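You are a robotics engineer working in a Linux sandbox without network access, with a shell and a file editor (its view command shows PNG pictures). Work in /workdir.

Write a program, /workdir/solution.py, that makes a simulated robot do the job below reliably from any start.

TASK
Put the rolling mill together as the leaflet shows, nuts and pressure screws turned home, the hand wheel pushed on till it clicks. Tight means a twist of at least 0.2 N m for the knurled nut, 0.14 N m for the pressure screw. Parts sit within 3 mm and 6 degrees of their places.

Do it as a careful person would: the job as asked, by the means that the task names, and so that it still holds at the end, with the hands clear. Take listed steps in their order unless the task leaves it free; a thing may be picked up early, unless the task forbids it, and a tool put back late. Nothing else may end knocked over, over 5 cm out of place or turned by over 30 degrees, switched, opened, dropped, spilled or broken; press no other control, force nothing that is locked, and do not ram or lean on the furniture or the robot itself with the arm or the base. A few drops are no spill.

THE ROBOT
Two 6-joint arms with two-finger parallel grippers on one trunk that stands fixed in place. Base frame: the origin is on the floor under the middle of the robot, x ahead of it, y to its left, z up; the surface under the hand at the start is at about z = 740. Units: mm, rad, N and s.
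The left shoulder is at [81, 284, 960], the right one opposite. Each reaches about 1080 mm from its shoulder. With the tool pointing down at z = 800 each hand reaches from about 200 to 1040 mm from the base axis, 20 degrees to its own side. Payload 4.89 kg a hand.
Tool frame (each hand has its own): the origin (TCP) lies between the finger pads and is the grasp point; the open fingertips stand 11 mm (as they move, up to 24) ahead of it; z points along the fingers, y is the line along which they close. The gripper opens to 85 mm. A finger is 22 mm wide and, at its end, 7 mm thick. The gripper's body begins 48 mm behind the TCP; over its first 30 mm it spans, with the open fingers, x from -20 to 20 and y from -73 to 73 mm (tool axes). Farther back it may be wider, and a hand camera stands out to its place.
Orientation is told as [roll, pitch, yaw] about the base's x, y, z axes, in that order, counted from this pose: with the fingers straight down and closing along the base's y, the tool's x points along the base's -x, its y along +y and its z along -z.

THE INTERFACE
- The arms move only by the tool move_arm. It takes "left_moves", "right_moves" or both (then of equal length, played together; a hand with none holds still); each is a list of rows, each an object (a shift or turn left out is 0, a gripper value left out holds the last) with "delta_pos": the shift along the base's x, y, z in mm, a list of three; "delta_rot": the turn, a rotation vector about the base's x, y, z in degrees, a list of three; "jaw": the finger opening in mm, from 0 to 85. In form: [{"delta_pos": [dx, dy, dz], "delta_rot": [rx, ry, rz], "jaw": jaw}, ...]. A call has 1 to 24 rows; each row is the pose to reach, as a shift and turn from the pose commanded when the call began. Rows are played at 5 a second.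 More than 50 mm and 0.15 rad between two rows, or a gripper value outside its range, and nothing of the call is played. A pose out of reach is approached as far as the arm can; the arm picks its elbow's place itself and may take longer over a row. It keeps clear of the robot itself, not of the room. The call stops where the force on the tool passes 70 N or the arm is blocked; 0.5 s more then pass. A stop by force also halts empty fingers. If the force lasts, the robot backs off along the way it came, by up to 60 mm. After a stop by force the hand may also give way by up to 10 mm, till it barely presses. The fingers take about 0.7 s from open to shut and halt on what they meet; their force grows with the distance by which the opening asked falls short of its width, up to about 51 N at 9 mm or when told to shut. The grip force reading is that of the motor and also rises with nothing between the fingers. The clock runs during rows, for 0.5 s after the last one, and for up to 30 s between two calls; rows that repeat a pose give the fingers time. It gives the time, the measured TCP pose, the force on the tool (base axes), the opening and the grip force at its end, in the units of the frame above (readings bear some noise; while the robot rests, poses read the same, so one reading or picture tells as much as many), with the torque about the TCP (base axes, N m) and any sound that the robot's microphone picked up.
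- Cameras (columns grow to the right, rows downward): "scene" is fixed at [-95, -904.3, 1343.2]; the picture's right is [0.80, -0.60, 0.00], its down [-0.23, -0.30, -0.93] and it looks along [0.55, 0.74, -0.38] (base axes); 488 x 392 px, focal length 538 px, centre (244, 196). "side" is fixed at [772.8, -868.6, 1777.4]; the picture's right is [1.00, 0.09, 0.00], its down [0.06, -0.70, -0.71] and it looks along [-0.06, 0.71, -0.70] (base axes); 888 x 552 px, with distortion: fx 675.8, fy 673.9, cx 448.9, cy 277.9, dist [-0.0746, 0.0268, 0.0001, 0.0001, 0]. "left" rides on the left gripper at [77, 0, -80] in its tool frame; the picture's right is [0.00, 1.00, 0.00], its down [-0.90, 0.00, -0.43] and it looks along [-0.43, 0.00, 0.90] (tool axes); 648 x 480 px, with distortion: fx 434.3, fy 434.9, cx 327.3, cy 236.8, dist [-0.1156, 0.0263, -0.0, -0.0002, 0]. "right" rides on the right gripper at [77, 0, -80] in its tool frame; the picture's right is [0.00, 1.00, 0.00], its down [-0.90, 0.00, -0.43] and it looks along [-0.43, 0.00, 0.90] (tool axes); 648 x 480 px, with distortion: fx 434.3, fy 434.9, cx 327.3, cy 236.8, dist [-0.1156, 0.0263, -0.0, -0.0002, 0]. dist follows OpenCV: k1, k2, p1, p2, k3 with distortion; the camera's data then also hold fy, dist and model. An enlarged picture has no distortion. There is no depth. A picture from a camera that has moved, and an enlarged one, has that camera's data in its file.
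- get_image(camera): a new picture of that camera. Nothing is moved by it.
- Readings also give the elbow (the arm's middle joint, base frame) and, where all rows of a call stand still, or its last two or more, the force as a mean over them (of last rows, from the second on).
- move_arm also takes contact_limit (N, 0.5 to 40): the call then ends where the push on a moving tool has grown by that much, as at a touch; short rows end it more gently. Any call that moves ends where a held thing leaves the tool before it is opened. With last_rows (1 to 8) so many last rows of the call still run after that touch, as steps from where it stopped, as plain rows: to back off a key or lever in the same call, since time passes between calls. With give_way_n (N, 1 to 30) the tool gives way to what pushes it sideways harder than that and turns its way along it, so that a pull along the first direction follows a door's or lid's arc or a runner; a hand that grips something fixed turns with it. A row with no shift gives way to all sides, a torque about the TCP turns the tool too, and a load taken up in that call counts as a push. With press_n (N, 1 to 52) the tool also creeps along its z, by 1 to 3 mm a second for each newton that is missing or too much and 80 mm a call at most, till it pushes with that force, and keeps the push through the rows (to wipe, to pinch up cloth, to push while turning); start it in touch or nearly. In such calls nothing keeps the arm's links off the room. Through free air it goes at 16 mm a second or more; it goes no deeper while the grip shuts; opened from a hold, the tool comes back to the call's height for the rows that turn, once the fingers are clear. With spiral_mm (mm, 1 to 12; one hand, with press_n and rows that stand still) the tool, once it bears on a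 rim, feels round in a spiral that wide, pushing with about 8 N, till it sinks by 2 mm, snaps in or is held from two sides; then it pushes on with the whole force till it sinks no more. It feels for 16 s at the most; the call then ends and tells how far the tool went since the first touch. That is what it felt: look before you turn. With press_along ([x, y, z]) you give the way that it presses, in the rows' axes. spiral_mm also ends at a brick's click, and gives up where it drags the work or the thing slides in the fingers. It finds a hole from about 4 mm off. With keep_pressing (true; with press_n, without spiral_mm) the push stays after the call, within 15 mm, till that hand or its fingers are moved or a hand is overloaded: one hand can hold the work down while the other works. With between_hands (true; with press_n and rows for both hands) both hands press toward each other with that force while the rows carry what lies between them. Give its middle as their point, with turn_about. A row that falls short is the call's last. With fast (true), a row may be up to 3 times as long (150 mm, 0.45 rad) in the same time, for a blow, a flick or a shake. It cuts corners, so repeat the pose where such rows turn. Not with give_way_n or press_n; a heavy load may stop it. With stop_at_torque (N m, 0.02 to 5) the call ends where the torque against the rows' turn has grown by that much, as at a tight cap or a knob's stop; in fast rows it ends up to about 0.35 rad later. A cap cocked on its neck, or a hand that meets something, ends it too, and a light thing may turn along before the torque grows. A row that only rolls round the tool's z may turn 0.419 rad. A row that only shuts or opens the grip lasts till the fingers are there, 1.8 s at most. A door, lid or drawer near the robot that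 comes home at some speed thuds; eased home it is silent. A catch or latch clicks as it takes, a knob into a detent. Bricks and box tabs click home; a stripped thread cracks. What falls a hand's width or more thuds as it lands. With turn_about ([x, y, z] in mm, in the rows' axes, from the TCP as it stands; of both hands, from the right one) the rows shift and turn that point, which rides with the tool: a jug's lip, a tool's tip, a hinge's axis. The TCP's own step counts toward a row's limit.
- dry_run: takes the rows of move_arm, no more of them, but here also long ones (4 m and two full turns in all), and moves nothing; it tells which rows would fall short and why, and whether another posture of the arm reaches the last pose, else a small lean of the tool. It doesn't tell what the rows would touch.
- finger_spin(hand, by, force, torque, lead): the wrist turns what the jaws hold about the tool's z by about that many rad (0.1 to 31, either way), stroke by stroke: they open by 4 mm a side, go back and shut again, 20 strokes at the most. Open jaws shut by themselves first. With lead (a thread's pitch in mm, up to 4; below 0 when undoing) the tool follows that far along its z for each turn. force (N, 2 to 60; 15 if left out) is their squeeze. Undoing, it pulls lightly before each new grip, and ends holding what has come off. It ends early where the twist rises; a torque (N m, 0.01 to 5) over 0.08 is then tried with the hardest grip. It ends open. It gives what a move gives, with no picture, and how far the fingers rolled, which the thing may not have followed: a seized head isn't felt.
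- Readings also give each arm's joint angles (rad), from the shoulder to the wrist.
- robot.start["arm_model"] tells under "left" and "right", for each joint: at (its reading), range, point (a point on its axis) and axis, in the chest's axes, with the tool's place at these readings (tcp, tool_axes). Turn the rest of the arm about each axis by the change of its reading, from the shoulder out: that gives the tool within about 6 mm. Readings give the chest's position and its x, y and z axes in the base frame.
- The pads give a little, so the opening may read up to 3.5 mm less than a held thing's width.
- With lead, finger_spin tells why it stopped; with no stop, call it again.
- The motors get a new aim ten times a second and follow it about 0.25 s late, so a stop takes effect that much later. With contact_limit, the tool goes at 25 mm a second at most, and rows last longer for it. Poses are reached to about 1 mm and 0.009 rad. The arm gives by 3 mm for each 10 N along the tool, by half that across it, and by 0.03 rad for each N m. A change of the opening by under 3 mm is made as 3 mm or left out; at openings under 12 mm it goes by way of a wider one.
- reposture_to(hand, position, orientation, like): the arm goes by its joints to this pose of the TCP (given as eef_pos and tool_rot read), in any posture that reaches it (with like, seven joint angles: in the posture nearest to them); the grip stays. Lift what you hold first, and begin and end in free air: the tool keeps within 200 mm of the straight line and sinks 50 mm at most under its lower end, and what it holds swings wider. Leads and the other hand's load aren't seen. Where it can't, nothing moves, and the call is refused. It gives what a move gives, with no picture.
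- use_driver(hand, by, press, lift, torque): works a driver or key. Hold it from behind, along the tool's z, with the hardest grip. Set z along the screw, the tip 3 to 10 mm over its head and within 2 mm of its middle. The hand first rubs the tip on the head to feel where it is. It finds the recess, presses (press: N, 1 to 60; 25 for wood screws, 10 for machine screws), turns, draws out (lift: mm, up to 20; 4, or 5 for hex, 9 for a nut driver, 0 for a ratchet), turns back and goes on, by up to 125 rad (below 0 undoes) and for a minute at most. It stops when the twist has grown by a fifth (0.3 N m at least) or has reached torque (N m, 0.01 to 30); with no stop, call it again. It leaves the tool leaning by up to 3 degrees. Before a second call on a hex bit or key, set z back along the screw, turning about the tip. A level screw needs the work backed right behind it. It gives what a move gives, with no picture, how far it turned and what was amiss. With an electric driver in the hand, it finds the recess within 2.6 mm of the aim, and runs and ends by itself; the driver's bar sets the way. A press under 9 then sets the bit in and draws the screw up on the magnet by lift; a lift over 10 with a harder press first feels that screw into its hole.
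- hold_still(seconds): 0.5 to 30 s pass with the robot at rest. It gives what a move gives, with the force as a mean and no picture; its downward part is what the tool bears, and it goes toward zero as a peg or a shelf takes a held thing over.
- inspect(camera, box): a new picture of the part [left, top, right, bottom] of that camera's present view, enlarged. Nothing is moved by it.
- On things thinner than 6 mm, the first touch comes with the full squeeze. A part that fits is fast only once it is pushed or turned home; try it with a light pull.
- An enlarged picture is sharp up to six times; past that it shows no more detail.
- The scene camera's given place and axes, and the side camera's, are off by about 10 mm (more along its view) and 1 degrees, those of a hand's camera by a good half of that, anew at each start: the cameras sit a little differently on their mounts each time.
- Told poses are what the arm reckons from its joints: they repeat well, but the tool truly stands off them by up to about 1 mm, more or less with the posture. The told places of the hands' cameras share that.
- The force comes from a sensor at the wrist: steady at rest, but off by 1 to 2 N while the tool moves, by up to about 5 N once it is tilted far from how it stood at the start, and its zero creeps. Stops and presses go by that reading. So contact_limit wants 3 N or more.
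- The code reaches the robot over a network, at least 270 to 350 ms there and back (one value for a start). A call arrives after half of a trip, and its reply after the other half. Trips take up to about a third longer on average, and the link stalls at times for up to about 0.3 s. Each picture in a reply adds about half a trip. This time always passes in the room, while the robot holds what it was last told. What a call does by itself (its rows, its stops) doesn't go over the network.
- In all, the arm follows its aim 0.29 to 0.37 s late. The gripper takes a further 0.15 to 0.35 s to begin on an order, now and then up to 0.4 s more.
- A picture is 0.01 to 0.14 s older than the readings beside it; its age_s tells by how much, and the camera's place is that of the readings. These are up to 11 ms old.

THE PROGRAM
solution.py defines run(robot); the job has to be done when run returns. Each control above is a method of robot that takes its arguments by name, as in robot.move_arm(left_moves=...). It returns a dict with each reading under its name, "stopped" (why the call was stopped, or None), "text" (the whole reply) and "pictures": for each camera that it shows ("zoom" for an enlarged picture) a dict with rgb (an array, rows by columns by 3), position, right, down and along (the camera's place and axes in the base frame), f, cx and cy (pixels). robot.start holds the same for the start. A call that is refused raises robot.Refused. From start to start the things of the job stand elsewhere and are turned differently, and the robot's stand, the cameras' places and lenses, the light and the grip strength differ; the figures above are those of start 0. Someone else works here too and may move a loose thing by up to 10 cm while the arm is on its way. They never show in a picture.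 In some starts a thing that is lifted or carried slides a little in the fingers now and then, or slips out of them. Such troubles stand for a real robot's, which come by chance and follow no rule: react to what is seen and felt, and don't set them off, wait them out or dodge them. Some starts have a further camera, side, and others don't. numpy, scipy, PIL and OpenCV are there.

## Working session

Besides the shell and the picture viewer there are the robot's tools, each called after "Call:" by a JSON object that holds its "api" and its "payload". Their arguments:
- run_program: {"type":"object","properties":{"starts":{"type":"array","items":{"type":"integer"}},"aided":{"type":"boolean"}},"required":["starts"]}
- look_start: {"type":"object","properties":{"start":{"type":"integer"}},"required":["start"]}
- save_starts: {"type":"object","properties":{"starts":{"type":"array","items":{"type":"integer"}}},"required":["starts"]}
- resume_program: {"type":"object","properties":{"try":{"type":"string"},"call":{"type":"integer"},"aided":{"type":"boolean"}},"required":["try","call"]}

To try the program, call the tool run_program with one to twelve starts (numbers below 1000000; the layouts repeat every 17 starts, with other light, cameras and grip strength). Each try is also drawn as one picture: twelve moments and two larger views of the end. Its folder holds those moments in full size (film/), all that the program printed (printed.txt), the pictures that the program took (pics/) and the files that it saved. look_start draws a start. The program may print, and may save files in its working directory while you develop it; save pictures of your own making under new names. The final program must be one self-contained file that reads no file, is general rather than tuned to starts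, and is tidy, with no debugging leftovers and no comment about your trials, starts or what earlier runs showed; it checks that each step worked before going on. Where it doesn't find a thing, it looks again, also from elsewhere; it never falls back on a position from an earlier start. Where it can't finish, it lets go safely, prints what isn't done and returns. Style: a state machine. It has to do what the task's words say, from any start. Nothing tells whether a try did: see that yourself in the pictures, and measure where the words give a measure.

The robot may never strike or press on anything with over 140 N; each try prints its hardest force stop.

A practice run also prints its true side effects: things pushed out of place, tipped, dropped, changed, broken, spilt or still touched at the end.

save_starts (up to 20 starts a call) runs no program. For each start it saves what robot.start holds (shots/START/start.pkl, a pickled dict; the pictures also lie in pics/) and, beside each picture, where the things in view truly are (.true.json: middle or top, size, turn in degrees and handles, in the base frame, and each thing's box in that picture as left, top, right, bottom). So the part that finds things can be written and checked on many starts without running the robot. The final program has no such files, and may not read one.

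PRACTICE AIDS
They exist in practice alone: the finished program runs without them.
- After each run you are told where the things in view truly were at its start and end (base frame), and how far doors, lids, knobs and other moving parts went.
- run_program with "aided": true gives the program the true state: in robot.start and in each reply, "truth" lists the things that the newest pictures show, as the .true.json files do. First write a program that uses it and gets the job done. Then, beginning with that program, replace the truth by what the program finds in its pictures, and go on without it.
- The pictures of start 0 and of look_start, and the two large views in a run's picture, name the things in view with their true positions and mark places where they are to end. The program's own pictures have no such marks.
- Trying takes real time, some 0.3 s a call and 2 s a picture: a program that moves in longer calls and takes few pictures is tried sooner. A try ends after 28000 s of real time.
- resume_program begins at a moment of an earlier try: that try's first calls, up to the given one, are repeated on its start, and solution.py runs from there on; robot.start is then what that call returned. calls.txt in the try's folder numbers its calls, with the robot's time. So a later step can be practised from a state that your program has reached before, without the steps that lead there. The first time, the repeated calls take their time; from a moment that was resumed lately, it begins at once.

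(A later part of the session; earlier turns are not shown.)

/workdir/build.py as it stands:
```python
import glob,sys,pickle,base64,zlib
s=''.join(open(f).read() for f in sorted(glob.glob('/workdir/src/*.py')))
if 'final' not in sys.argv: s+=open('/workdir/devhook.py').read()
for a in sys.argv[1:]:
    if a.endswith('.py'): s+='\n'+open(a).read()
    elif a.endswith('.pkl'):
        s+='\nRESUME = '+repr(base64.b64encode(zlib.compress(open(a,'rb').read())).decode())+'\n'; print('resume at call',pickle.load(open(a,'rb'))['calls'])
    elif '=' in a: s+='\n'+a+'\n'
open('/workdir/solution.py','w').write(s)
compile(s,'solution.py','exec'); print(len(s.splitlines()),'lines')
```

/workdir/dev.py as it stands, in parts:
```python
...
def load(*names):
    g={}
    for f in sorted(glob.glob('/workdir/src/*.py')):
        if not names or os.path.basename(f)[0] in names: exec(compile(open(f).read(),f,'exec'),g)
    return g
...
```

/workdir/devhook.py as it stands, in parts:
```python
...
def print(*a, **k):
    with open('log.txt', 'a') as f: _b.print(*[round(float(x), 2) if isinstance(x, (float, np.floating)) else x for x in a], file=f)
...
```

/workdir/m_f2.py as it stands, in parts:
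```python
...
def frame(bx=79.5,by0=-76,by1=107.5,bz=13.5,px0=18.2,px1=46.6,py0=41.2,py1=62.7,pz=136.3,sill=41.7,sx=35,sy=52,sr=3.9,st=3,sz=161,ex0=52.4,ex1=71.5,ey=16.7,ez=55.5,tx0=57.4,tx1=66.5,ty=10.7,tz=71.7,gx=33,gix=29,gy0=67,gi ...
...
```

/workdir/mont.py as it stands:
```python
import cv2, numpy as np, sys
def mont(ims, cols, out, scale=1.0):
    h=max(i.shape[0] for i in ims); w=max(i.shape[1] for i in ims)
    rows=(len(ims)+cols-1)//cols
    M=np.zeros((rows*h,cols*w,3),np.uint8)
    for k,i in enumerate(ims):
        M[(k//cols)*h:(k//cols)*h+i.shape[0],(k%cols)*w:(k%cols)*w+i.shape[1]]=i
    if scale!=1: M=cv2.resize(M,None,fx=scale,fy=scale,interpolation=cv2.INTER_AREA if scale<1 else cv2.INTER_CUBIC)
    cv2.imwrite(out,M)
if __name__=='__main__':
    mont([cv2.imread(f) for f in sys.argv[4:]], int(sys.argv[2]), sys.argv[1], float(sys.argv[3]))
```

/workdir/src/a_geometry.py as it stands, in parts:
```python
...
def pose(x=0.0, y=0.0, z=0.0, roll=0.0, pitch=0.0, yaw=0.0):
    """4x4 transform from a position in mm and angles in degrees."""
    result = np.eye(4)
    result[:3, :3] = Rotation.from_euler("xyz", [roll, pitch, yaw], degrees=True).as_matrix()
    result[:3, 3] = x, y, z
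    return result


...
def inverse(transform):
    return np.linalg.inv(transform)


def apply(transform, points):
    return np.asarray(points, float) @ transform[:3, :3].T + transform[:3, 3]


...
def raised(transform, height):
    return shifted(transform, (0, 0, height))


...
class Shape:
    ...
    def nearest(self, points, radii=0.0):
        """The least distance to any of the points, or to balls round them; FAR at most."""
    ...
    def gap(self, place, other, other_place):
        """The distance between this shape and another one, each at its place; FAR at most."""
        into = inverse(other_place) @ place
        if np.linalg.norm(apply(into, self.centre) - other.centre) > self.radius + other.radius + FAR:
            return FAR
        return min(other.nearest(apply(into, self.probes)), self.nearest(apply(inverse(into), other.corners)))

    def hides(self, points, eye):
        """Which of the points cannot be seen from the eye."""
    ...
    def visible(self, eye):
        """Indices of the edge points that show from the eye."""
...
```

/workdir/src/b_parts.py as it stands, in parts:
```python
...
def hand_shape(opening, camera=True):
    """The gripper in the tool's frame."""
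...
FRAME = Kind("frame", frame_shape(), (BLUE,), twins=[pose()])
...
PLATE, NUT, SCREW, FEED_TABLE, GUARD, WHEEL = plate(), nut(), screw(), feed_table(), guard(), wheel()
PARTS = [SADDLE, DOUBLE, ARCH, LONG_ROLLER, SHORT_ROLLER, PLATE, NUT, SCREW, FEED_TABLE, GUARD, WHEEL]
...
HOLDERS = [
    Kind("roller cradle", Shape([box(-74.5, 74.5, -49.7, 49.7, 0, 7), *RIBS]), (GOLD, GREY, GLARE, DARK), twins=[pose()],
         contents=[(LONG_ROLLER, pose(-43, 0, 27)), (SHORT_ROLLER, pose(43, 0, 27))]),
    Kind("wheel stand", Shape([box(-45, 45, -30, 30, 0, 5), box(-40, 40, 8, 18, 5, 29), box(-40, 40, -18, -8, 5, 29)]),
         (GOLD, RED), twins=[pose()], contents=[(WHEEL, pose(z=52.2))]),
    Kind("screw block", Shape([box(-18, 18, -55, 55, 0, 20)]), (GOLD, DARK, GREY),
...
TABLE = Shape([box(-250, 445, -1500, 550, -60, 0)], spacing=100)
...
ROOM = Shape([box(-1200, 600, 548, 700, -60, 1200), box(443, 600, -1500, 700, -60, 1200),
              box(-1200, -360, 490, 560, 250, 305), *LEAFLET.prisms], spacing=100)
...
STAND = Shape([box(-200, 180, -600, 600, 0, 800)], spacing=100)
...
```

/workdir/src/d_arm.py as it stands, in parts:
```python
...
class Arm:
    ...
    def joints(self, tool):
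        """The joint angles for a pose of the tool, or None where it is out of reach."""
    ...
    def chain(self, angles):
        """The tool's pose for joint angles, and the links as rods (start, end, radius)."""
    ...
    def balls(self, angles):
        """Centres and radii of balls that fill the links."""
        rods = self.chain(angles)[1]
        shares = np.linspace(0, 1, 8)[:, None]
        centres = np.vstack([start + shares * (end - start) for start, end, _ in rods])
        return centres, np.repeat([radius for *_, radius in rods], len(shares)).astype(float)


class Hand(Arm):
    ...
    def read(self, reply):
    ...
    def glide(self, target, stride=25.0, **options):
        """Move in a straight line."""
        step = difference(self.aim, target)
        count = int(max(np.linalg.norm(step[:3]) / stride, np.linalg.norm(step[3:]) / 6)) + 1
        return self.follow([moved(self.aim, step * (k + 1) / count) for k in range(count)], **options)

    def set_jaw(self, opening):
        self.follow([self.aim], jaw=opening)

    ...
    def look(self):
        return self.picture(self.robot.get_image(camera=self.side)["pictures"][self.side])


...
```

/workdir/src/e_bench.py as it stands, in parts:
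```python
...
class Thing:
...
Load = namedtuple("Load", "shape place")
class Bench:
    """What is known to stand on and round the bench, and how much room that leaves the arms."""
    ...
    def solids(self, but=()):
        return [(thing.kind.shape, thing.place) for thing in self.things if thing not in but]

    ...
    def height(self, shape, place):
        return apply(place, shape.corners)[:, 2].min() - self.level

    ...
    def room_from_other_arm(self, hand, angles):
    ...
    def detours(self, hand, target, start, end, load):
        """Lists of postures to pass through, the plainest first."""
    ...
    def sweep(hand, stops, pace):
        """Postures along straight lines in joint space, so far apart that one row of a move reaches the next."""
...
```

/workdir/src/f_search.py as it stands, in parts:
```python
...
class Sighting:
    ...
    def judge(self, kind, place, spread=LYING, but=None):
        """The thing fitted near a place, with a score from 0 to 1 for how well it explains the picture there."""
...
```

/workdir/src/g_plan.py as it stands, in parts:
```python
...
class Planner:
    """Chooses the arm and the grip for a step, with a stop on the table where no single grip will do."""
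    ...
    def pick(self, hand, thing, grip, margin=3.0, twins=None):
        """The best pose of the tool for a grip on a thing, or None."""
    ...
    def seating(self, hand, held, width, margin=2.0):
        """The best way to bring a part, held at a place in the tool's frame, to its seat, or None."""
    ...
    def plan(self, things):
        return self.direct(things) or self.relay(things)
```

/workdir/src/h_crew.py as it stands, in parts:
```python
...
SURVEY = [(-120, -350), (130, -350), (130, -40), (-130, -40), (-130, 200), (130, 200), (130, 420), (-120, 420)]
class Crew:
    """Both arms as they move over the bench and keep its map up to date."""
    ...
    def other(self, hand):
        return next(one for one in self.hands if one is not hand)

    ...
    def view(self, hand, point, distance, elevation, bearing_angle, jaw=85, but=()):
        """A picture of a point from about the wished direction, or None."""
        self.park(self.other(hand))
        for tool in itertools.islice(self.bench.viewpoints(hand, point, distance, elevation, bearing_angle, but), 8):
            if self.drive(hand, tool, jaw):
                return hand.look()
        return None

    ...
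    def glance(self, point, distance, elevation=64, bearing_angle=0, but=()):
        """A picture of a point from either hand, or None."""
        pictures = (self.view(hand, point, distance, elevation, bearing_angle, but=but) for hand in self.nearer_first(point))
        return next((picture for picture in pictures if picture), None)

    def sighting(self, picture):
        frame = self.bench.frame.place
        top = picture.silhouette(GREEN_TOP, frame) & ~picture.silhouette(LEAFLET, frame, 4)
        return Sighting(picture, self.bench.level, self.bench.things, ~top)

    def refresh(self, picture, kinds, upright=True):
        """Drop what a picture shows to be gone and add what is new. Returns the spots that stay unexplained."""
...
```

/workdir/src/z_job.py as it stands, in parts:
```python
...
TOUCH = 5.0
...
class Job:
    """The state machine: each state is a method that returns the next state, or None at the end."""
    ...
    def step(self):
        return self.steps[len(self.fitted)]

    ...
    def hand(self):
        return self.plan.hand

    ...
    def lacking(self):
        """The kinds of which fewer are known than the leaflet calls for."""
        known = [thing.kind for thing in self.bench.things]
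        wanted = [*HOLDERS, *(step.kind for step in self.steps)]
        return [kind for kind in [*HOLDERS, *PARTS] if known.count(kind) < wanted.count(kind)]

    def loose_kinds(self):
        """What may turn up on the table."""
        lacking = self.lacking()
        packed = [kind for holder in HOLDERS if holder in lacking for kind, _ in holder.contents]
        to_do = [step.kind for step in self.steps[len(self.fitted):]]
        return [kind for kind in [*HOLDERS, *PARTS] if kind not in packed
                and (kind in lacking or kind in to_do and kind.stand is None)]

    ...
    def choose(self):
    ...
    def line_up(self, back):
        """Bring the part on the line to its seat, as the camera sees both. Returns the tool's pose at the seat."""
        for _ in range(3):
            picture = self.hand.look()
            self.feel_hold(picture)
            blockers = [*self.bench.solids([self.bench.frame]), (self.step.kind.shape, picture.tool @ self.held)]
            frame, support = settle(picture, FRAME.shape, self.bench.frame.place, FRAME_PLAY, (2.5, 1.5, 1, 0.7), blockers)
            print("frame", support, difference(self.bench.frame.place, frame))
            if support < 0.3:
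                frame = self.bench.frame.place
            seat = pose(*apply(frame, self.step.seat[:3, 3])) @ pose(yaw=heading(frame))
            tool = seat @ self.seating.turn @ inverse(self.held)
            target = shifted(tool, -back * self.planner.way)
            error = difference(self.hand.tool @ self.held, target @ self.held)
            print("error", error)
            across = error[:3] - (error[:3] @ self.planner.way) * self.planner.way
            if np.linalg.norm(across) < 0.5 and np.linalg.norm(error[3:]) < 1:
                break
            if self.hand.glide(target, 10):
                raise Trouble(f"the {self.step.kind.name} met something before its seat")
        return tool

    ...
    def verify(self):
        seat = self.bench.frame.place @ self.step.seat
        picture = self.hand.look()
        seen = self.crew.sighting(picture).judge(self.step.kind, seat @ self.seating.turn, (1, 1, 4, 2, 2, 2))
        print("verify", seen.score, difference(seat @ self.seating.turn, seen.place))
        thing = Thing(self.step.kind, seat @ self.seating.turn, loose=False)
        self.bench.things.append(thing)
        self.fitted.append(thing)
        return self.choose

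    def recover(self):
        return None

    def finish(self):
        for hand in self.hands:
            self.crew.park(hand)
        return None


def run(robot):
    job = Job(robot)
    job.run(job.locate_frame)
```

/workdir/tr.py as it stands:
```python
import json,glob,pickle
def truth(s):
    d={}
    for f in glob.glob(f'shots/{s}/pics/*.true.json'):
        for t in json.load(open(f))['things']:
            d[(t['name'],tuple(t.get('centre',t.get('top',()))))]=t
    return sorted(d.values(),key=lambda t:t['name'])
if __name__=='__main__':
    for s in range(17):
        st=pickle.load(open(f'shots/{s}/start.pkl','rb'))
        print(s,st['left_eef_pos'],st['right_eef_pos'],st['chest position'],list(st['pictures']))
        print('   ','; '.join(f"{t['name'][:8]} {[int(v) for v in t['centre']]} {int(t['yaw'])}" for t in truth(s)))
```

View /workdir/view/a.png

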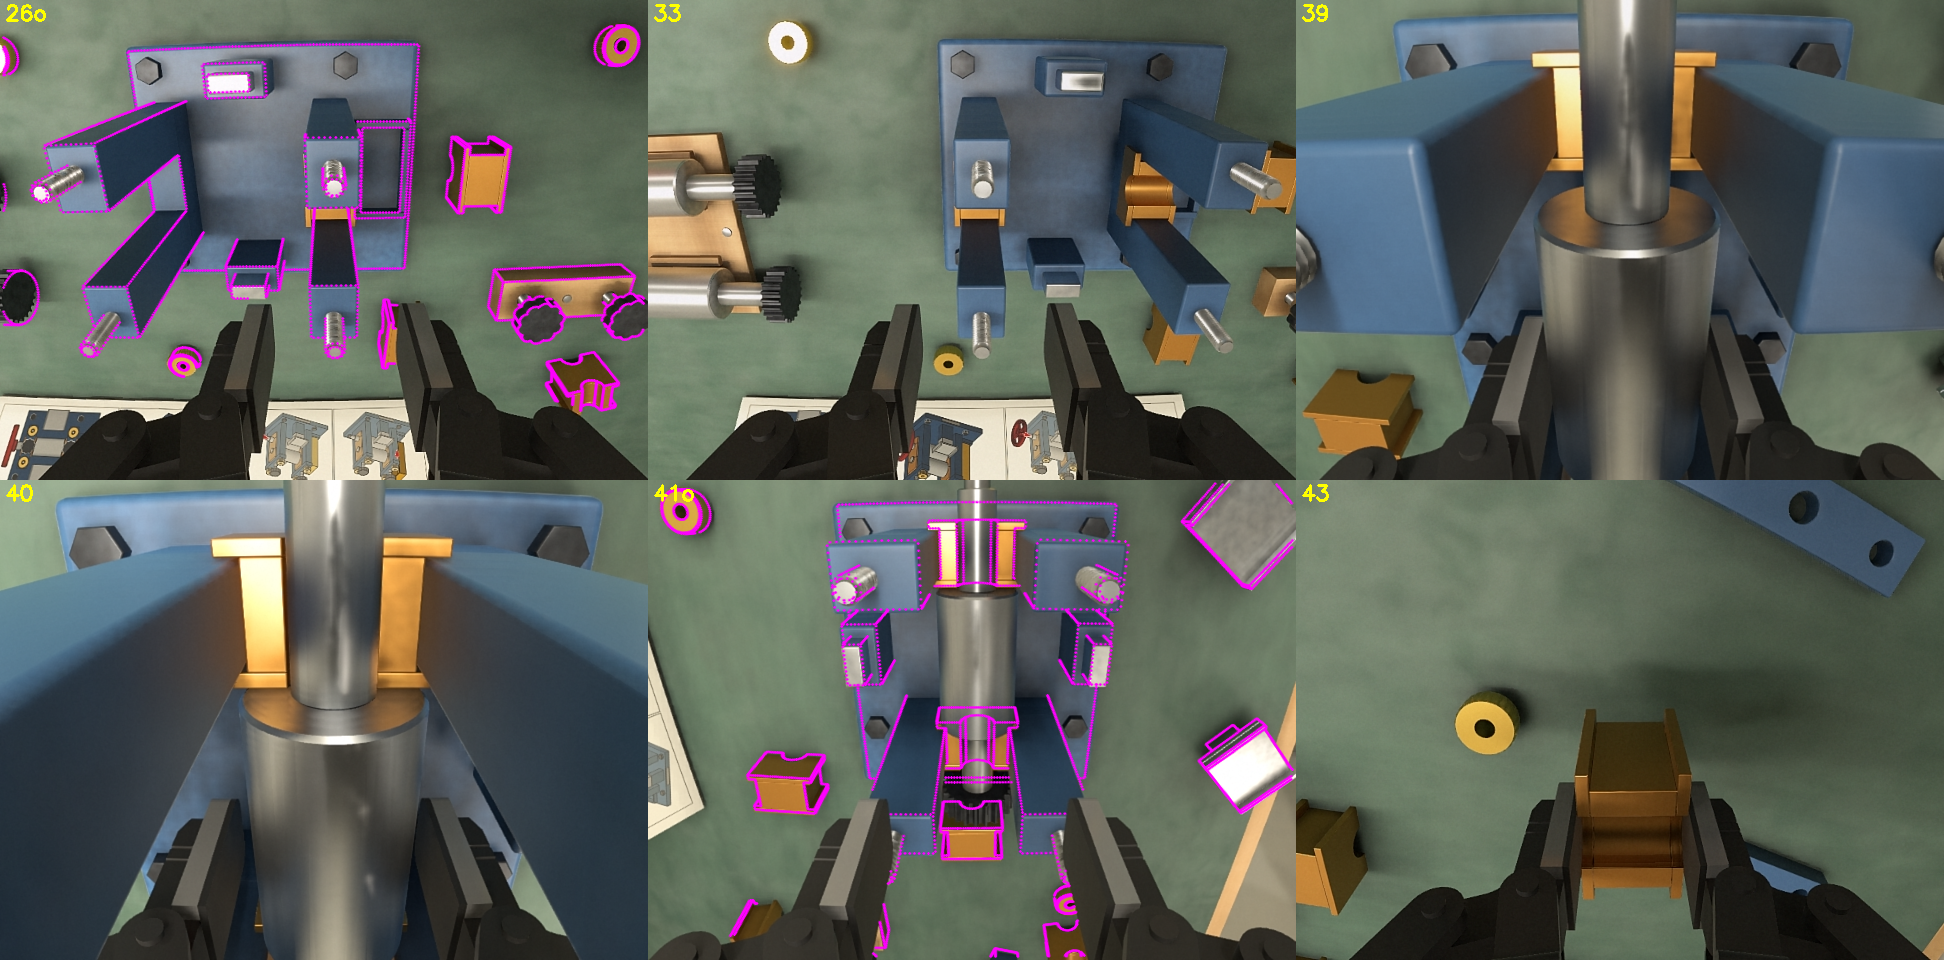

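```bash
cd /workdir && python3 - <<'EOF'
import re
s=open('src/h_crew.py').read()
s=s.replace('''    def sighting(self, picture):''','''    def examine(self, kind, place, hand, but=()):
        """A picture of a thing from where most of it shows, with a given hand if that can be done."""
        centre, shape = apply(place, kind.shape.centre), kind.shape

        def shown(direction):
            eye = apply(pose(*centre, yaw=direction[1]) @ pose(pitch=90 + direction[0]), -250 * Z)
            points = apply(place, shape.points[shape.visible(apply(inverse(place), eye))])
            hidden = [other.hides(apply(inverse(at), points), apply(inverse(at), eye)) for other, at in self.bench.solids(but)]
            return 1 - np.any(hidden, 0).mean() - abs(direction[1]) / 900

        direction = max(itertools.product((56, 44), range(-100, 101, 25)), key=shown)
        return self.view(hand, centre, 230, *direction, but=self.bench.things) or self.glance(centre, 260, *direction, self.bench.things)

    def sighting(self, picture):''')
open('src/h_crew.py','w').write(s)
s=open('src/z_job.py').read()
s=s.replace('''        picture = self.hand.look()
        seen = self.crew.sighting(picture).judge(self.step.kind, seat @ self.seating.turn, (1, 1, 4, 2, 2, 2))''','''        picture = self.crew.examine(self.step.kind, seat @ self.seating.turn, self.hand)
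        seen = self.crew.sighting(picture).judge(self.step.kind, seat @ self.seating.turn, (1.5, 1.5, 4, 2, 2, 2))''')
s=s.replace('''    def recover(self):
        return None
''','''    def recover(self):
        self.troubles += 1
        if self.troubles > 3 or self.held is None or self.hand.opening > 3:
            return None
        self.held = None
        return self.search

    def search(self):
        for spot in [self.plan.thing.centre, self.hand.tool[:3, 3], *apply(self.bench.frame.place, np.c_[SURVEY, np.zeros(8)])]:
            picture = self.crew.glance(np.r_[spot[:2], self.bench.level + 10], 340)
            if picture:
                print(np.round(self.crew.refresh(picture, self.loose_kinds(), False)))
            if not self.lacking():
                return self.choose
        return None
''')
s=s.replace("if np.linalg.norm(across) < 0.5 and","if np.linalg.norm(across) < (0.6 if back < self.step.rim + 6 else 1.5) and")
open('src/z_job.py','w').write(s)
EOF
python3 build.py runs/011_start0/state03_98.pkl
```

```text
resume at call 98
1815 lines
```

Call:
{"api": "resume_program", "payload": {"try": "011_start0", "call": 98}}

```text
start 0: the program ran to its end; ended at 265 s after 34 calls; force stops 0; side effects: none; picture: runs/012_start0/film.png
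truly, at the start (base frame, mm): saddle bearing middle [531.0, 238.0, 750.0], turned -106.0 degrees; saddle bearing middle [516.0, 298.0, 750.0], turned -116.0 degrees; double bearing middle [611.0, 347.0, 760.0], turned -81.0 degrees; double bearing middle [897.0, 327.0, 760.0], turned 12.0 degrees; arch bearing middle [838.0, 159.0, 756.0], turned -93.0 degrees; arch bearing middle [704.0, 203.0, 756.0], turned -90.0 degrees; long roller middle [707.0, -240.0, 768.0], turned 0.0 degrees; short roller middle [793.0, -224.0, 768.0], turned -180.0 degrees; bridge plate middle [685.0, 421.0, 746.0], turned -18.0 degrees; bridge plate middle [516.0, 395.0, 746.0], turned 164.0 degrees; feed table middle [506.0, 141.0, 756.0], turned -46.0 degrees; feed table middle [548.0, -20.0, 756.0], turned 142.0 degrees; gear guard middle [841.0, 441.0, 799.0], turned 134.0 degrees; knurled nut middle [477.0, -107.0, 747.0], turned -65.0 degrees; knurled nut middle [871.0, -28.0, 747.0], turned -56.0 degrees; knurled nut middle [617.0, 289.0, 747.0], turned 4.0 degrees
truly, at the end (base frame, mm): saddle bearing middle [700.0, -2.0, 792.0], turned -90.0 degrees; saddle bearing middle [700.0, 102.0, 792.0], turned -90.0 degrees; double bearing middle [617.0, 425.0, 760.0], turned -82.0 degrees; double bearing middle [700.0, 102.0, 822.0], turned 90.0 degrees; arch bearing middle [838.0, 159.0, 756.0], turned -93.0 degrees; arch bearing middle [704.0, 203.0, 756.0], turned -90.0 degrees; long roller middle [699.0, 46.0, 802.0], turned 0.0 degrees; short roller middle [793.0, -224.0, 768.0], turned -180.0 degrees; bridge plate middle [685.0, 421.0, 746.0], turned -18.0 degrees; bridge plate middle [516.0, 395.0, 746.0], turned 164.0 degrees; feed table middle [506.0, 141.0, 756.0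], turned -46.0 degrees; feed table middle [548.0, -20.0, 756.0], turned 142.0 degrees; gear guard middle [841.0, 441.0, 799.0], turned 134.0 degrees; knurled nut middle [477.0, -107.0, 747.0], turned -65.0 degrees; knurled nut middle [871.0, -28.0, 747.0], turned -56.0 degrees; knurled nut middle [617.0, 289.0, 747.0], turned 4.0 degrees
```

```bash
cd /workdir && cat runs/012_start0/log.txt | grep -v "^hold\|^frame\|^error" | cut -c1-150; grep -n "" runs/012_start0/calls.txt | tail -2
```

```text
== choose step 3 double bearing cpu 1
plan left [610.35 347.96 760.29] tilt 0.03 w 30 goal None
== approach step 3 double bearing cpu 1
  #100 t=204 move_a r17  -> [ 330.  -399.7 1149. ] F[ 1.3 -0.1  0.3] w48.1 
  #101 t=207 move_a l13 [44.0] -> [609.7 347.1 847.7] F[0.  0.  0.7] w44.5 
  [p000 left]
seen 0.78 [ 0.6  -0.39 -0.3   0.03 -0.01 -0.29]
== grasp step 3 double bearing cpu 1
  #103 t=209 move_a l2  -> [610.6 347.6 821.1] F[-0.3  0.2  0.8] w44.5 
  #104 t=211 move_a l4 {'contact_limit': np.float64(5.0)} -> [610.4 348.1 786.5] F[0.1 0.3 1.2] w44.5 
  #105 t=214 move_a l1 [0.0] -> [610.4 348.1 786.6] F[-0.9 -0.3  1.9] w30.1 
  #106 t=215 move_a l3  -> [611.1 347.5 826.8] F[ 0.3 -0.3 -3. ] w30.1 
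  [p001 left]
== carry step 3 double bearing cpu 1
  #108 t=217 move_a l11  -> [629.6 319.5 932.8] F[ 0.2 -0.3  0.3] w0.0 STOP stopped in row 5 (left hand): the held thing left the tool; the comman
Trouble: the left arm was stopped on its way: stopped in row 5 (left hand): the held thing left the tool; the commanded pose is now the measured one
== recover step 3 double bearing cpu 1
== search step 3 double bearing cpu 1
  #109 t=220 move_a l4 [85.0] -> [541.1 347.5 976.5] F[ 0.9 -0.1  0.3] w85.1 
  [p002 left]
[]
== choose step 3 double bearing cpu 2
plan left [897.18 327.83 760.42] tilt 0.05 w 30 goal None
== approach step 3 double bearing cpu 2
  #111 t=226 move_a l14 [44.0] -> [897.5 327.2 846.9] F[ 0.2 -0.2  0.8] w43.9 
  [p003 left]
seen 0.75 [-0.77 -1.03 -0.44  0.05 -0.02 -0.01]
== grasp step 3 double bearing cpu 2
  #113 t=228 move_a l2  -> [896.5 326.  821.1] F[ 0.1 -0.1  1. ] w43.9 
  #114 t=230 move_a l4 {'contact_limit': np.float64(5.0)} -> [896.  326.6 786.5] F[0.1 0.1 0.9] w43.9 
  #115 t=232 move_a l1 [0.0] -> [896.2 326.8 786.7] F[ 0.7 -0.1  0.4] w30.1 
  #116 t=234 move_a l3  -> [896.1 326.6 826.2] F[ 0.3 -0.1 -2.7] w30.1 
  [p004 left]
== carry step 3 double bearing cpu 2
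  #118 t=239 move_a l20  -> [699.5 102.5 959.1] F[ 0.4 -0.6 -2.3] w30.1 
== align step 3 double bearing cpu 2
  [p005 left]
  #120 t=242 move_a l4 {'contact_limit': np.float64(5.0)} -> [699.9 102.6 928.7] F[ 0.1 -0.2 -2.2] w30.1 
  [p006 left]
== insert step 3 double bearing cpu 2
  #122 t=247 move_a l17 {'contact_limit': np.float64(7.0)} -> [700.2 102.6 848.5] F[-0.2  0.   3.1] w30.1 
short 0.11
== release step 3 double bearing cpu 2
  #123 t=249 move_a l1 [38.0] -> [700.1 102.7 848.5] F[ 0.4 -0.1  1.2] w37.6 
  [p007 left]
  #125 t=251 move_a l5  -> [700.1 102.7 957. ] F[ 0.1 -0.3  0.5] w37.6 
== verify step 3 double bearing cpu 2
  #126 t=254 move_a l11 [85.0] -> [689.4 140.7 944.3] F[0.3 0.  0.3] w85.1 
  [p008 left]
verify 0.76 [-1.13 -0.03  0.51  0.35  0.29  0.09]
== choose step 4 double bearing cpu 3
plan left [613.42 347.05 760.32] tilt 0.02 w 30 goal None
== approach step 4 double bearing cpu 3
  #128 t=259 move_a l15 [44.0] -> [613.1 347.1 846.1] F[ 0.  -0.7  1.1] w44.5 
  [p009 left]
seen 0.8 [ 0.56  0.14 -0.27  0.07 -0.04  0.04]
== grasp step 4 double bearing cpu 3
  #130 t=261 move_a l2  -> [614.  346.5 821.3] F[ 0.2 -0.4  1. ] w44.5 
  #131 t=263 move_a l4 {'contact_limit': np.float64(5.0)} -> [613.9 347.  787.2] F[0.4 0.  1.2] w44.5 
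  #132 t=265 move_a l1 [0.0] -> [613.8 347.  787.2] F[-0.1 -0.2  1. ] w0.0 
Trouble: the fingers missed the double bearing
== recover step 4 double bearing cpu 3
131:131 263.0 s move_arm
132:132 264.9 s move_arm
```

```bash
cd /workdir && python3 - <<'EOF'
s=open('src/z_job.py').read()
a=s.index("    def recover(self):"); b=s.index("    def search(self):")
s=s[:a]+'''    def holding(self):
        return self.held is not None and abs(self.hand.opening - self.plan.grip.width) < 5

    def recover(self):
        self.troubles += 1
        if self.troubles > 3 or self.holding():
            return None
        self.held = None
        if self.hand.opening > 3:
            self.hand.set_jaw(max(self.hand.opening, self.plan.grip.width + 8))
        self.hand.glide(raised(self.hand.aim, 50), 10, contact_limit=2 * TOUCH)
        if self.plan.thing in self.bench.things:
            self.bench.things.remove(self.plan.thing)
        return self.search

'''+s[b:]
s=s.replace("        self.fitted.append(thing)\n","        self.fitted.append(thing)\n        self.troubles = 0\n")
open('src/z_job.py','w').write(s)
EOF
ls runs/012_start0/*.pkl | grep state; python3 build.py runs/012_start0/state04_127.pkl
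```

```text
runs/012_start0/state03_110.pkl
runs/012_start0/state03_99.pkl
runs/012_start0/state04_127.pkl
resume at call 127
1824 lines
```

Call:
{"api": "resume_program", "payload": {"try": "012_start0", "call": 127}}

```text
start 0: the program ran to its end; ended at 309 s after 26 calls; force stops 0; side effects: none; picture: runs/013_start0/film.png
truly, at the start (base frame, mm): saddle bearing middle [531.0, 238.0, 750.0], turned -106.0 degrees; saddle bearing middle [516.0, 298.0, 750.0], turned -116.0 degrees; double bearing middle [611.0, 347.0, 760.0], turned -81.0 degrees; double bearing middle [897.0, 327.0, 760.0], turned 12.0 degrees; arch bearing middle [838.0, 159.0, 756.0], turned -93.0 degrees; arch bearing middle [704.0, 203.0, 756.0], turned -90.0 degrees; long roller middle [707.0, -240.0, 768.0], turned 0.0 degrees; short roller middle [793.0, -224.0, 768.0], turned -180.0 degrees; bridge plate middle [685.0, 421.0, 746.0], turned -18.0 degrees; bridge plate middle [516.0, 395.0, 746.0], turned 164.0 degrees; feed table middle [506.0, 141.0, 756.0], turned -46.0 degrees; feed table middle [548.0, -20.0, 756.0], turned 142.0 degrees; gear guard middle [841.0, 441.0, 799.0], turned 134.0 degrees; knurled nut middle [477.0, -107.0, 747.0], turned -65.0 degrees; knurled nut middle [871.0, -28.0, 747.0], turned -56.0 degrees; knurled nut middle [617.0, 289.0, 747.0], turned 4.0 degrees
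truly, at the end (base frame, mm): saddle bearing middle [700.0, -2.0, 792.0], turned -90.0 degrees; saddle bearing middle [700.0, 102.0, 792.0], turned -90.0 degrees; double bearing middle [695.0, 102.0, 881.0], turned -90.0 degrees; double bearing middle [897.0, 327.0, 760.0], turned 12.0 degrees; arch bearing middle [838.0, 159.0, 756.0], turned -93.0 degrees; arch bearing middle [704.0, 203.0, 756.0], turned -90.0 degrees; long roller middle [699.0, 46.0, 802.0], turned 0.0 degrees; short roller middle [793.0, -224.0, 768.0], turned -180.0 degrees; bridge plate middle [685.0, 421.0, 746.0], turned -18.0 degrees; bridge plate middle [516.0, 395.0, 746.0], turned 164.0 degrees; feed table middle [506.0, 141.0, 756.0], turned -46.0 degrees; feed table middle [548.0, -20.0, 756.0], turned 142.0 degrees; gear guard middle [841.0, 441.0, 799.0], turned 134.0 degrees; knurled nut middle [477.0, -107.0, 747.0], turned -65.0 degrees; knurled nut middle [871.0, -28.0, 747.0], turned -56.0 degrees; knurled nut middle [617.0, 289.0, 747.0], turned 4.0 degrees
```

```bash
cd /workdir && cat runs/013_start0/log.txt | cut -c1-150; head -3 runs/012_start0/calls.txt;  wc -l runs/012_start0/calls.txt; sed -n '97,101p' runs/012_start0/calls.txt
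```

```text
== choose step 4 double bearing cpu 1
plan left [613.42 347.05 760.32] tilt 0.02 w 30 goal None
== approach step 4 double bearing cpu 1
  #129 move_arm REFUSED row 1 steps farther than a row can; nothing moved
Trouble: row 1 steps farther than a row can; nothing moved
== recover step 4 double bearing cpu 1
  #130 t=256 move_a l1 [85.0] -> [884.1 161.4 961.6] F[0.  0.  1.2] w85.1 
  #131 t=259 move_a l6 {'contact_limit': np.float64(10.0)} -> [ 883.8  161.4 1011.4] F[ 0.4 -0.1  0.6] w85.1 
== search step 4 double bearing cpu 1
  #132 t=264 move_a l21 [85.0] -> [543.4 347.3 976.7] F[ 0.3 -0.3  0.4] w85.1 
  [p000 left]
[]
  #134 t=269 move_a l8 [85.0] -> [813.  162.5 977.2] F[ 0.6 -0.3  0.9] w85.1 
  [p001 left]
[]
  #136 t=274 move_a l16  -> [ 329.8  400.4 1151.1] F[0.2 0.4 1. ] w85.1 
  #137 t=276 move_a r8 [85.0] -> [ 509.1 -300.3  977.4] F[0.3 0.  0.5] w85.1 
  [p002 right]
[]
  #139 t=279 move_a r7 [85.0] -> [ 759.5 -299.3  977.6] F[-0.1 -0.2  0.6] w85.1 
  [p003 right]
[]
  #141 t=284 move_a r13  -> [ 329.8 -400.7 1149.5] F[ 0.5 -0.2  0.4] w85.1 
  #142 t=288 move_a l18 [85.0] -> [759.   10.5 976.7] F[-0.4 -0.7  0.6] w85.1 
  [p004 left]
[[739. 189. 750.]
 [670. 200. 750.]]
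  #144 t=292 move_a l8 [85.0] -> [499.5   9.4 976. ] F[ 0.4 -0.3  1. ] w85.1 
  [p005 left]
[]
  #146 t=295 move_a l7 [85.0] -> [499.3 249.9 976.6] F[ 0.1 -0.3  0.4] w85.1 
  [p006 left]
[]
  #148 t=300 move_a l9 [85.0] -> [823.9 250.8 987.6] F[ 0.2 -1.4  1.6] w85.1 
  [p007 left]
[[848. 436. 750.]
 [701. 177. 750.]]
  #150 t=304 move_a l7 [85.0] -> [742.1 420.3 963.4] F[-0.1  0.4  0.5] w85.1 
  [p008 left]
[]
  #152 t=308 move_a l15 [85.0] -> [480.8 444.1 963.9] F[-0.1  1.   0.8] w85.1 
  [p009 left]
[]
1 1.9 s move_arm
2 4.1 s move_arm
3 4.4 s get_image
132 runs/012_start0/calls.txt
97 197.0 s move_arm
98 197.3 s get_image
99 198.8 s hold_still
100 203.5 s move_arm
101 207.1 s move_arm
```

```bash
cd /workdir && python3 build.py
```

```text
1822 lines
```

Call:
{"api": "run_program", "payload": {"starts": [17,5]}}

```text
start 17: the program ran to its end; ended at 427 s after 211 calls; force stops 0; side effects: none; picture: runs/014_start17/film.png
truly, at the start (base frame, mm): saddle bearing middle [531.0, 238.0, 750.0], turned -106.0 degrees; saddle bearing middle [516.0, 298.0, 750.0], turned -116.0 degrees; double bearing middle [611.0, 347.0, 760.0], turned -81.0 degrees; double bearing middle [897.0, 327.0, 760.0], turned 12.0 degrees; arch bearing middle [838.0, 159.0, 756.0], turned -93.0 degrees; arch bearing middle [704.0, 203.0, 756.0], turned -90.0 degrees; long roller middle [707.0, -240.0, 768.0], turned 0.0 degrees; short roller middle [793.0, -224.0, 768.0], turned -180.0 degrees; bridge plate middle [685.0, 421.0, 746.0], turned -18.0 degrees; bridge plate middle [516.0, 395.0, 746.0], turned 164.0 degrees; feed table middle [506.0, 141.0, 756.0], turned -46.0 degrees; feed table middle [548.0, -20.0, 756.0], turned 142.0 degrees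; gear guard middle [841.0, 441.0, 799.0], turned 134.0 degrees; knurled nut middle [477.0, -107.0, 747.0], turned -65.0 degrees; knurled nut middle [871.0, -28.0, 747.0], turned -56.0 degrees; knurled nut middle [617.0, 289.0, 747.0], turned 4.0 degrees
truly, at the end (base frame, mm): saddle bearing middle [700.0, -3.0, 792.0], turned -90.0 degrees; saddle bearing middle [700.0, 102.0, 792.0], turned -90.0 degrees; double bearing middle [700.0, 102.0, 822.0], turned -90.0 degrees; double bearing middle [700.0, -2.0, 822.0], turned 90.0 degrees; arch bearing middle [700.0, 102.0, 859.0], turned -90.0 degrees; arch bearing middle [700.0, -2.0, 859.0], turned 90.0 degrees; long roller middle [700.0, 46.0, 802.0], turned 0.0 degrees; short roller middle [700.0, 61.0, 843.0], turned -180.0 degrees; bridge plate middle [685.0, 421.0, 746.0], turned -18.0 degrees; bridge plate middle [516.0, 395.0, 746.0], turned 164.0 degrees; feed table middle [506.0, 141.0, 756.0], turned -46.0 degrees; feed table middle [548.0, -20.0, 756.0], turned 142.0 degrees; gear guard middle [841.0, 441.0, 799.0], turned 134.0 degrees; knurled nut middle [477.0, -107.0, 747.0], turned -65.0 degrees; knurled nut middle [871.0, -28.0, 747.0], turned -56.0 degrees; knurled nut middle [617.0, 289.0, 747.0], turned 4.0 degrees

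start 5: the program ran to its end; ended at 374 s after 191 calls; force stops 0; side effects: mill bridge1 is still touched; picture: runs/014_start5/film.png
truly, at the start (base frame, mm): saddle bearing middle [302.0, 191.0, 750.0], turned -82.0 degrees; saddle bearing middle [340.0, 340.0, 750.0], turned -88.0 degrees; double bearing middle [367.0, 29.0, 760.0], turned 125.0 degrees; double bearing middle [650.0, 76.0, 760.0], turned 12.0 degrees; arch bearing middle [631.0, 184.0, 756.0], turned -124.0 degrees; arch bearing middle [403.0, 234.0, 756.0], turned -99.0 degrees; long roller middle [507.0, -239.0, 768.0], turned 0.0 degrees; short roller middle [593.0, -224.0, 768.0], turned -180.0 degrees; bridge plate middle [698.0, 370.0, 746.0], turned 141.0 degrees; bridge plate middle [477.0, 432.0, 746.0], turned 82.0 degrees; feed table middle [396.0, -76.0, 756.0], turned -169.0 degrees; feed table middle [420.0, -161.0, 756.0], turned -55.0 degrees; gear guard middle [460.0, 310.0, 799.0], turned 13.0 degrees; knurled nut middle [344.0, 86.0, 747.0], turned 175.0 degrees; knurled nut middle [288.0, 18.0, 747.0], turned 15.0 degrees; knurled nut middle [485.0, 208.0, 747.0], turned -36.0 degrees
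truly, at the end (base frame, mm): saddle bearing middle [500.0, -2.0, 792.0], turned -90.0 degrees; saddle bearing middle [500.0, 102.0, 792.0], turned -90.0 degrees; double bearing middle [500.0, -2.0, 822.0], turned 90.0 degrees; double bearing middle [500.0, 102.0, 822.0], turned 90.0 degrees; arch bearing middle [500.0, -2.0, 859.0], turned -90.0 degrees; arch bearing middle [500.0, 102.0, 859.0], turned -90.0 degrees; long roller middle [500.0, 46.0, 802.0], turned 0.0 degrees; short roller middle [501.0, 61.0, 843.0], turned 180.0 degrees; bridge plate middle [698.0, 370.0, 746.0], turned 141.0 degrees; bridge plate middle [476.0, 432.0, 786.0], turned 82.0 degrees; feed table middle [396.0, -76.0, 756.0], turned -169.0 degrees; feed table middle [420.0, -161.0, 756.0], turned -55.0 degrees; gear guard middle [460.0, 310.0, 799.0], turned 13.0 degrees; knurled nut middle [344.0, 86.0, 747.0], turned 175.0 degrees; knurled nut middle [288.0, 18.0, 747.0], turned 15.0 degrees; knurled nut middle [485.0, 208.0, 747.0], turned -36.0 degrees
```

```bash
cd /workdir; for r in 014_start17 014_start5; do echo $r; grep -E "^(short|verify|Trouble|plan|calib|lack)|STOP|REFUS|== insert" runs/$r/log.txt | cut -c1-170; done;  sed -n '/step 8/,$p' runs/014_start17/log.txt | cut -c1-170 | head -30; sed -n '/step 8/,$p' runs/014_start5/log.txt | cut -c1-170
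```

```text
014_start17
calibrated right [698.61  50.43 740.67] 0.09 [np.float64(0.7157846486121966), np.float64(0.8879702202766957)]
calibrated left [699.4   50.43 739.91] 0.02 [np.float64(0.6787191001955692), np.float64(0.8242475337397295)]
lacking [] [[ 894.  441.  750.]
plan left [515.59 297.75 749.9 ] tilt 0.06 w 30 goal None
== insert step 0 saddle bearing cpu 16
short 12.31
verify 0.76 [-0.3  -1.08  0.3  -0.33  0.03  0.16]
plan left [530.85 238.75 749.89] tilt 0.03 w 30 goal None
== insert step 1 saddle bearing cpu 17
short 12.32
verify 0.74 [-0.16 -1.22  0.61 -0.19  0.23 -0.07]
plan right [ 707.48 -238.25  767.14] tilt 0.06 w 40 goal None
== insert step 2 long roller cpu 18
short 0.11
verify 0.68 [-1.29 -0.06  2.34  0.42  0.14 -0.  ]
plan left [610.47 347.45 760.15] tilt 0.02 w 30 goal None
== insert step 3 double bearing cpu 19
short -0.02
verify 0.71 [-0.65 -0.23  0.95 -0.25 -0.   -0.09]
plan left [897.4  327.3  760.15] tilt 0.09 w 30 goal None
== insert step 4 double bearing cpu 20
short 0.16
verify 0.7 [-0.61  1.13  0.97  1.05 -0.07 -0.08]
plan right [ 794.01 -223.13  767.14] tilt 0.07 w 40 goal None
== insert step 5 short roller cpu 20
  #155 t=313 move_a r6 {'contact_limit': np.float64(7.0)} -> [698.4  56.4 857.3] F[ 0.  -0.5 -7.8] w39.6 STOP stopped in row 6 (right hand): the force on the tool changed
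short 1.2
verify 0.71 [-0.08  0.87  0.59  0.08  0.61  0.12]
plan left [837.89 159.49 755.97] tilt 0.04 w 30 goal None
== insert step 6 arch bearing cpu 21
  #173 t=349 move_a l9 {'contact_limit': np.float64(7.0)} -> [700.4 102.3 887.9] F[-0.5  0.1 -1.1] w30.0 STOP stopped in row 9 (left hand): the force on the tool changed 
short -0.31
verify 0.79 [ 0.34 -0.64  0.34 -0.92 -0.13  0.1 ]
plan left [703.57 203.29 755.92] tilt 30.02 w 30 goal None
== insert step 7 arch bearing cpu 24
short 1.27
verify 0.81 [-0.83  0.17  1.14  0.68  0.34 -0.09]
plan left [685.12 422.02 745.75] tilt 0.02 w 24 goal None
Trouble: the left arm has no clear way
plan left [684.65 421.63 745.73] tilt 0.06 w 24 goal None
Trouble: the left arm has no clear way
plan left [684.76 421.77 745.75] tilt 0.06 w 24 goal None
Trouble: the left arm has no clear way
plan left [684.76 421.78 745.74] tilt 0.07 w 24 goal None
Trouble: the left arm has no clear way
014_start5
calibrated right [501.18  50.09 739.28] 0.0 [np.float64(0.7058844213932058), np.float64(0.9004150738070609)]
calibrated left [501.03  50.08 738.62] -0.05 [np.float64(0.6869302374934618), np.float64(0.8460533097067099)]
lacking [] [[ 487.  272.  749.]
plan left [341.12 340.35 748.67] tilt 0.02 w 30 goal None
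== insert step 0 saddle bearing cpu 18
short 12.9
verify 0.75 [ 0.21  0.13  0.3  -0.43  0.12  0.31]
plan left [303.37 191.03 748.63] tilt 0.02 w 30 goal None
== insert step 1 saddle bearing cpu 19
short 13.93
verify 0.76 [ 0.1   0.55  0.46 -0.5   0.13  0.16]
plan left [ 510.93 -238.99  766.17] tilt 0.18 w 40 goal None
== insert step 2 long roller cpu 20
  #88 t=187 move_a l6 {'contact_limit': np.float64(7.0)} -> [501.   55.7 814.8] F[-0.2 -1.  -9.5] w39.6 STOP stopped in row 6 (left hand): the force on the tool changed b
short 0.85
verify 0.62 [ 0.14  1.53  1.83  0.68  0.01 -0.05]
plan left [651.64  76.32 758.81] tilt 0.13 w 30 goal None
== insert step 3 double bearing cpu 21
  #105 t=220 move_a l17 {'contact_limit': np.float64(7.0)} -> [500.3 102.1 847.4] F[ 0.2 -0.3 -2.4] w30.0 STOP stopped in row 17 (left hand): the force on the tool change
short 0.34
verify 0.73 [-0.07  0.98  1.67 -0.14  0.05 -0.15]
plan left [368.62  28.91 758.82] tilt 0.1 w 30 goal None
== insert step 4 double bearing cpu 22
  #122 t=254 move_a l17 {'contact_limit': np.float64(7.0)} -> [500.7  -1.8 847.8] F[ 0.7 -0.6 -1.6] w30.0 STOP stopped in row 17 (left hand): the force on the tool change
short 0.46
verify 0.73 [ 0.18 -0.11  0.51  0.65 -0.06 -0.1 ]
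plan left [ 597.62 -224.14  766.26] tilt 0.18 w 40 goal None
== insert step 5 short roller cpu 22
  #140 t=291 move_a l6 {'contact_limit': np.float64(7.0)} -> [501.1  55.5 856.8] F[-0.1 -0.7 -7.8] w39.6 STOP stopped in row 6 (left hand): the force on the tool changed 
short 1.65
verify 0.62 [ 0.88  0.89  0.27 -0.17 -0.23 -0.05]
plan left [403.96 234.01 754.66] tilt 0.07 w 30 goal None
== insert step 6 arch bearing cpu 24
short 2.35
verify 0.77 [ 0.24  0.38  0.81 -0.45 -0.5   0.26]
plan left [632.9  183.95 754.62] tilt 0.08 w 30 goal None
== insert step 7 arch bearing cpu 25
short 0.11
verify 0.8 [-0.14 -0.18  0.59  0.63 -0.05 -0.36]
plan left [477.54 432.19 744.43] tilt 0.06 w 24 goal None
Trouble: the left arm has no clear way
== choose step 8 bridge plate cpu 24
plan left [685.12 422.02 745.75] tilt 0.02 w 24 goal None
== approach step 8 bridge plate cpu 24
Trouble: the left arm has no clear way
== recover step 8 bridge plate cpu 27
  #200 t=403 move_a l1 [84.7] -> [682.9 -63.7 970.8] F[-0.6  1.   0.2] w84.7 
  #201 t=406 move_a l6 {'contact_limit': np.float64(10.0)} -> [ 682.6  -63.9 1020.7] F[-1.3  0.9 -0.8] w84.7 
== search step 8 bridge plate cpu 27
  #202 t=410 move_a l13 [85.0] -> [615.9 403.7 976.7] F[-1.3  0.   1.8] w84.7 
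  [p075 left]
[]
== choose step 8 bridge plate cpu 27
plan left [684.65 421.63 745.73] tilt 0.06 w 24 goal None
== approach step 8 bridge plate cpu 27
Trouble: the left arm has no clear way
== recover step 8 bridge plate cpu 29
  #204 t=414 move_a l1 [84.7] -> [616.7 403.  976.6] F[-0.4  1.1  1.1] w84.7 
  #205 t=417 move_a l6 {'contact_limit': np.float64(10.0)} -> [ 616.2  403.1 1026.3] F[-1.1  0.1  0.5] w84.7 
== search step 8 bridge plate cpu 29
  #206 t=418 move_a l2 [85.0] -> [616.8 403.1 976.3] F[-0.5  0.   1.1] w84.7 
  [p076 left]
[]
== choose step 8 bridge plate cpu 29
plan left [684.76 421.77 745.75] tilt 0.06 w 24 goal None
== approach step 8 bridge plate cpu 29
Trouble: the left arm has no clear way
== recover step 8 bridge plate cpu 32
  #208 t=422 move_a l1 [84.7] -> [616.7 403.1 976.4] F[-0.1 -0.1  1. ] w84.7 
  #209 t=425 move_a l6 {'contact_limit': np.float64(10.0)} -> [ 616.4  403.2 1026.7] F[-0.5  0.5  0.7] w84.7 
== search step 8 bridge plate cpu 32
== choose step 8 bridge plate cpu 25
plan left [477.54 432.19 744.43] tilt 0.06 w 24 goal None
== approach step 8 bridge plate cpu 25
  #185 t=365 move_a l17 [38.0] -> [477.  432.4 825. ] F[ 0.6 -0.9 -0.1] w38.3 
  [p071 left]
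seen 0.84 [-0.47 -0.35  0.17 -0.01 -0.05 -0.02]
== grasp step 8 bridge plate cpu 25
  #187 t=367 move_a l1  -> [476.6 431.5 800. ] F[ 0.9 -0.3  0.1] w38.3 
  #188 t=370 move_a l4 {'contact_limit': np.float64(5.0)} -> [477.2 432.1 764.7] F[ 0.4 -1.   0.6] w38.3 
  #189 t=372 move_a l1 [0.0] -> [477.2 432.1 764.9] F[-0.3 -0.5  2.4] w24.1 
  #190 t=373 move_a l3  -> [477.1 432.  804.4] F[ 0.4 -0.3 -1.6] w24.1 
  [p072 left]
hold 0.81 [-0.09 -0.05 -0.72  0.09 -0.1   0.07]
== carry step 8 bridge plate cpu 25
Trouble: the left arm has no clear way
== recover step 8 bridge plate cpu 26
```

```bash
cd /workdir && cat >> dev.py <<'EOF'

class FakeRobot: pass
ALLK={k.name:k for k in [FRAME,*HOLDERS,*PARTS]}
def loadjob(f):
    d=pickle.load(open(f,'rb')); d=d.get('state',d)
    r=FakeRobot(); r.start={**pickle.load(open('/workdir/shots/0/start.pkl','rb')),**d['start']}
    job=Job(r)
    for h,(told,mount,aim) in zip(job.hands,d['mounts']): h.told_mount,h.mount,h.aim,h.tool,h.angles=told,mount,aim,aim,h.joints(aim)
    th=[Thing(ALLK[n],p,l,s) for n,p,l,s in d['things']]
    job.bench=Bench(th[0].place,job.hands); job.bench.frame=th[0]; job.bench.things=th; job.crew=Crew(job.hands,job.bench); job.fitted=[th[i] for i in d['fitted']]; job.held=d['held']
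    return job
def why(b,hand,angles,opening,load=None):
    tool=hand.chain(angles)[0]; c,r=hand.balls(angles); hs=hand_shape(round(opening))
    o={'arm-'+n:s.nearest(apply(inverse(p),c),r) for n,s,p in [('room',ROOM,b.frame.place),('table',TABLE,b.frame.place)]+[(t.kind.name,t.kind.shape,t.place) for t in b.things]}
    o['arm-stand']=STAND.nearest(c[24:],r[24:]); o['other']=b.room_from_other_arm(hand,angles)
    for nm,sh,pl in [('hand',hs,tool)]+([('load',load.shape,tool@load.place)] if load else []):
        o[nm+'-h']=b.height(sh,pl)
        for n,s,p in [('room',ROOM,b.frame.place),('stand',STAND,np.eye(4))]+[(t.kind.name,t.kind.shape,t.place) for t in b.things]: o[nm+'-'+n]=min(o.get(nm+'-'+n,99),sh.gap(pl,s,p))
    k=min(o,key=o.get); return k,round(o[k],1)
EOF
cat > t8.py <<'EOF'
from dev import *
import glob
job=loadjob(sorted(glob.glob('runs/014_start17/state08*'))[-1]); b=job.bench; job.choose(); h=job.hand
def trace(target,op,load=None):
    st=next(itertools.islice(b.detours(h,target,h.angles,h.joints(target),load),1,None)); print(np.array(st))
    for a in b.sweep(h,st,2.): print(h.chain(a)[0][:3,3].round(),why(b,h,a,op,load),end=' ')
trace(job.plan.pick@pose(z=-60),85)
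job=loadjob('runs/014_start5/p072.pkl'); b=job.bench; h=job.hands[0]; pl=Planner(b,job.step); se=pl.seating(h,job.held,24); print()
trace(raised(se.tool,35),24,Load(PLATE.shape,job.held))
EOF
python3 t8.py
```

```text
[[-0.21  0.19  1.8   2.    1.57  0.05]
 [-0.21  0.19  1.8   2.    1.57  0.05]
 [-0.22  0.37  1.63  1.99  1.57  1.03]
 [-0.22  0.53  1.76  2.29  1.57  1.03]]
[631. 407. 973.] ('arm-room', np.float64(24.6)) [644. 411. 969.] ('arm-room', np.float64(20.9)) [658. 414. 964.] ('arm-room', np.float64(17.1)) [671. 418. 959.] ('arm-room', np.float64(13.4)) [685. 422. 954.] ('arm-room', np.float64(9.7)) [689. 423. 890.] ('arm-room', np.float64(8.8)) [685. 422. 827.] ('arm-room', np.float64(9.7)) 
[[-0.36  0.2   2.38  2.57  1.57 -0.5 ]
 [-0.36 -0.12  2.18  2.06  1.57 -0.5 ]
 [ 0.38  0.19  1.86  2.05  1.57  0.37]
 [ 0.38  0.21  1.89  2.1   1.57  0.37]]
[485. 435. 855.] ('arm-room', np.float64(15.2)) [485. 435. 906.] ('arm-room', np.float64(15.3)) [477. 432. 956.] ('arm-room', np.float64(18.2)) [502. 369. 959.] ('arm-room', 30.0) [517. 303. 960.] ('arm-room', 30.0) [522. 236. 960.] ('arm-room', 30.0) [516. 168. 958.] ('arm-room', 30.0) [501. 102. 955.] ('load-frame', np.float64(28.7)) [501. 102. 937.] ('load-frame', np.float64(10.7)) 
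```

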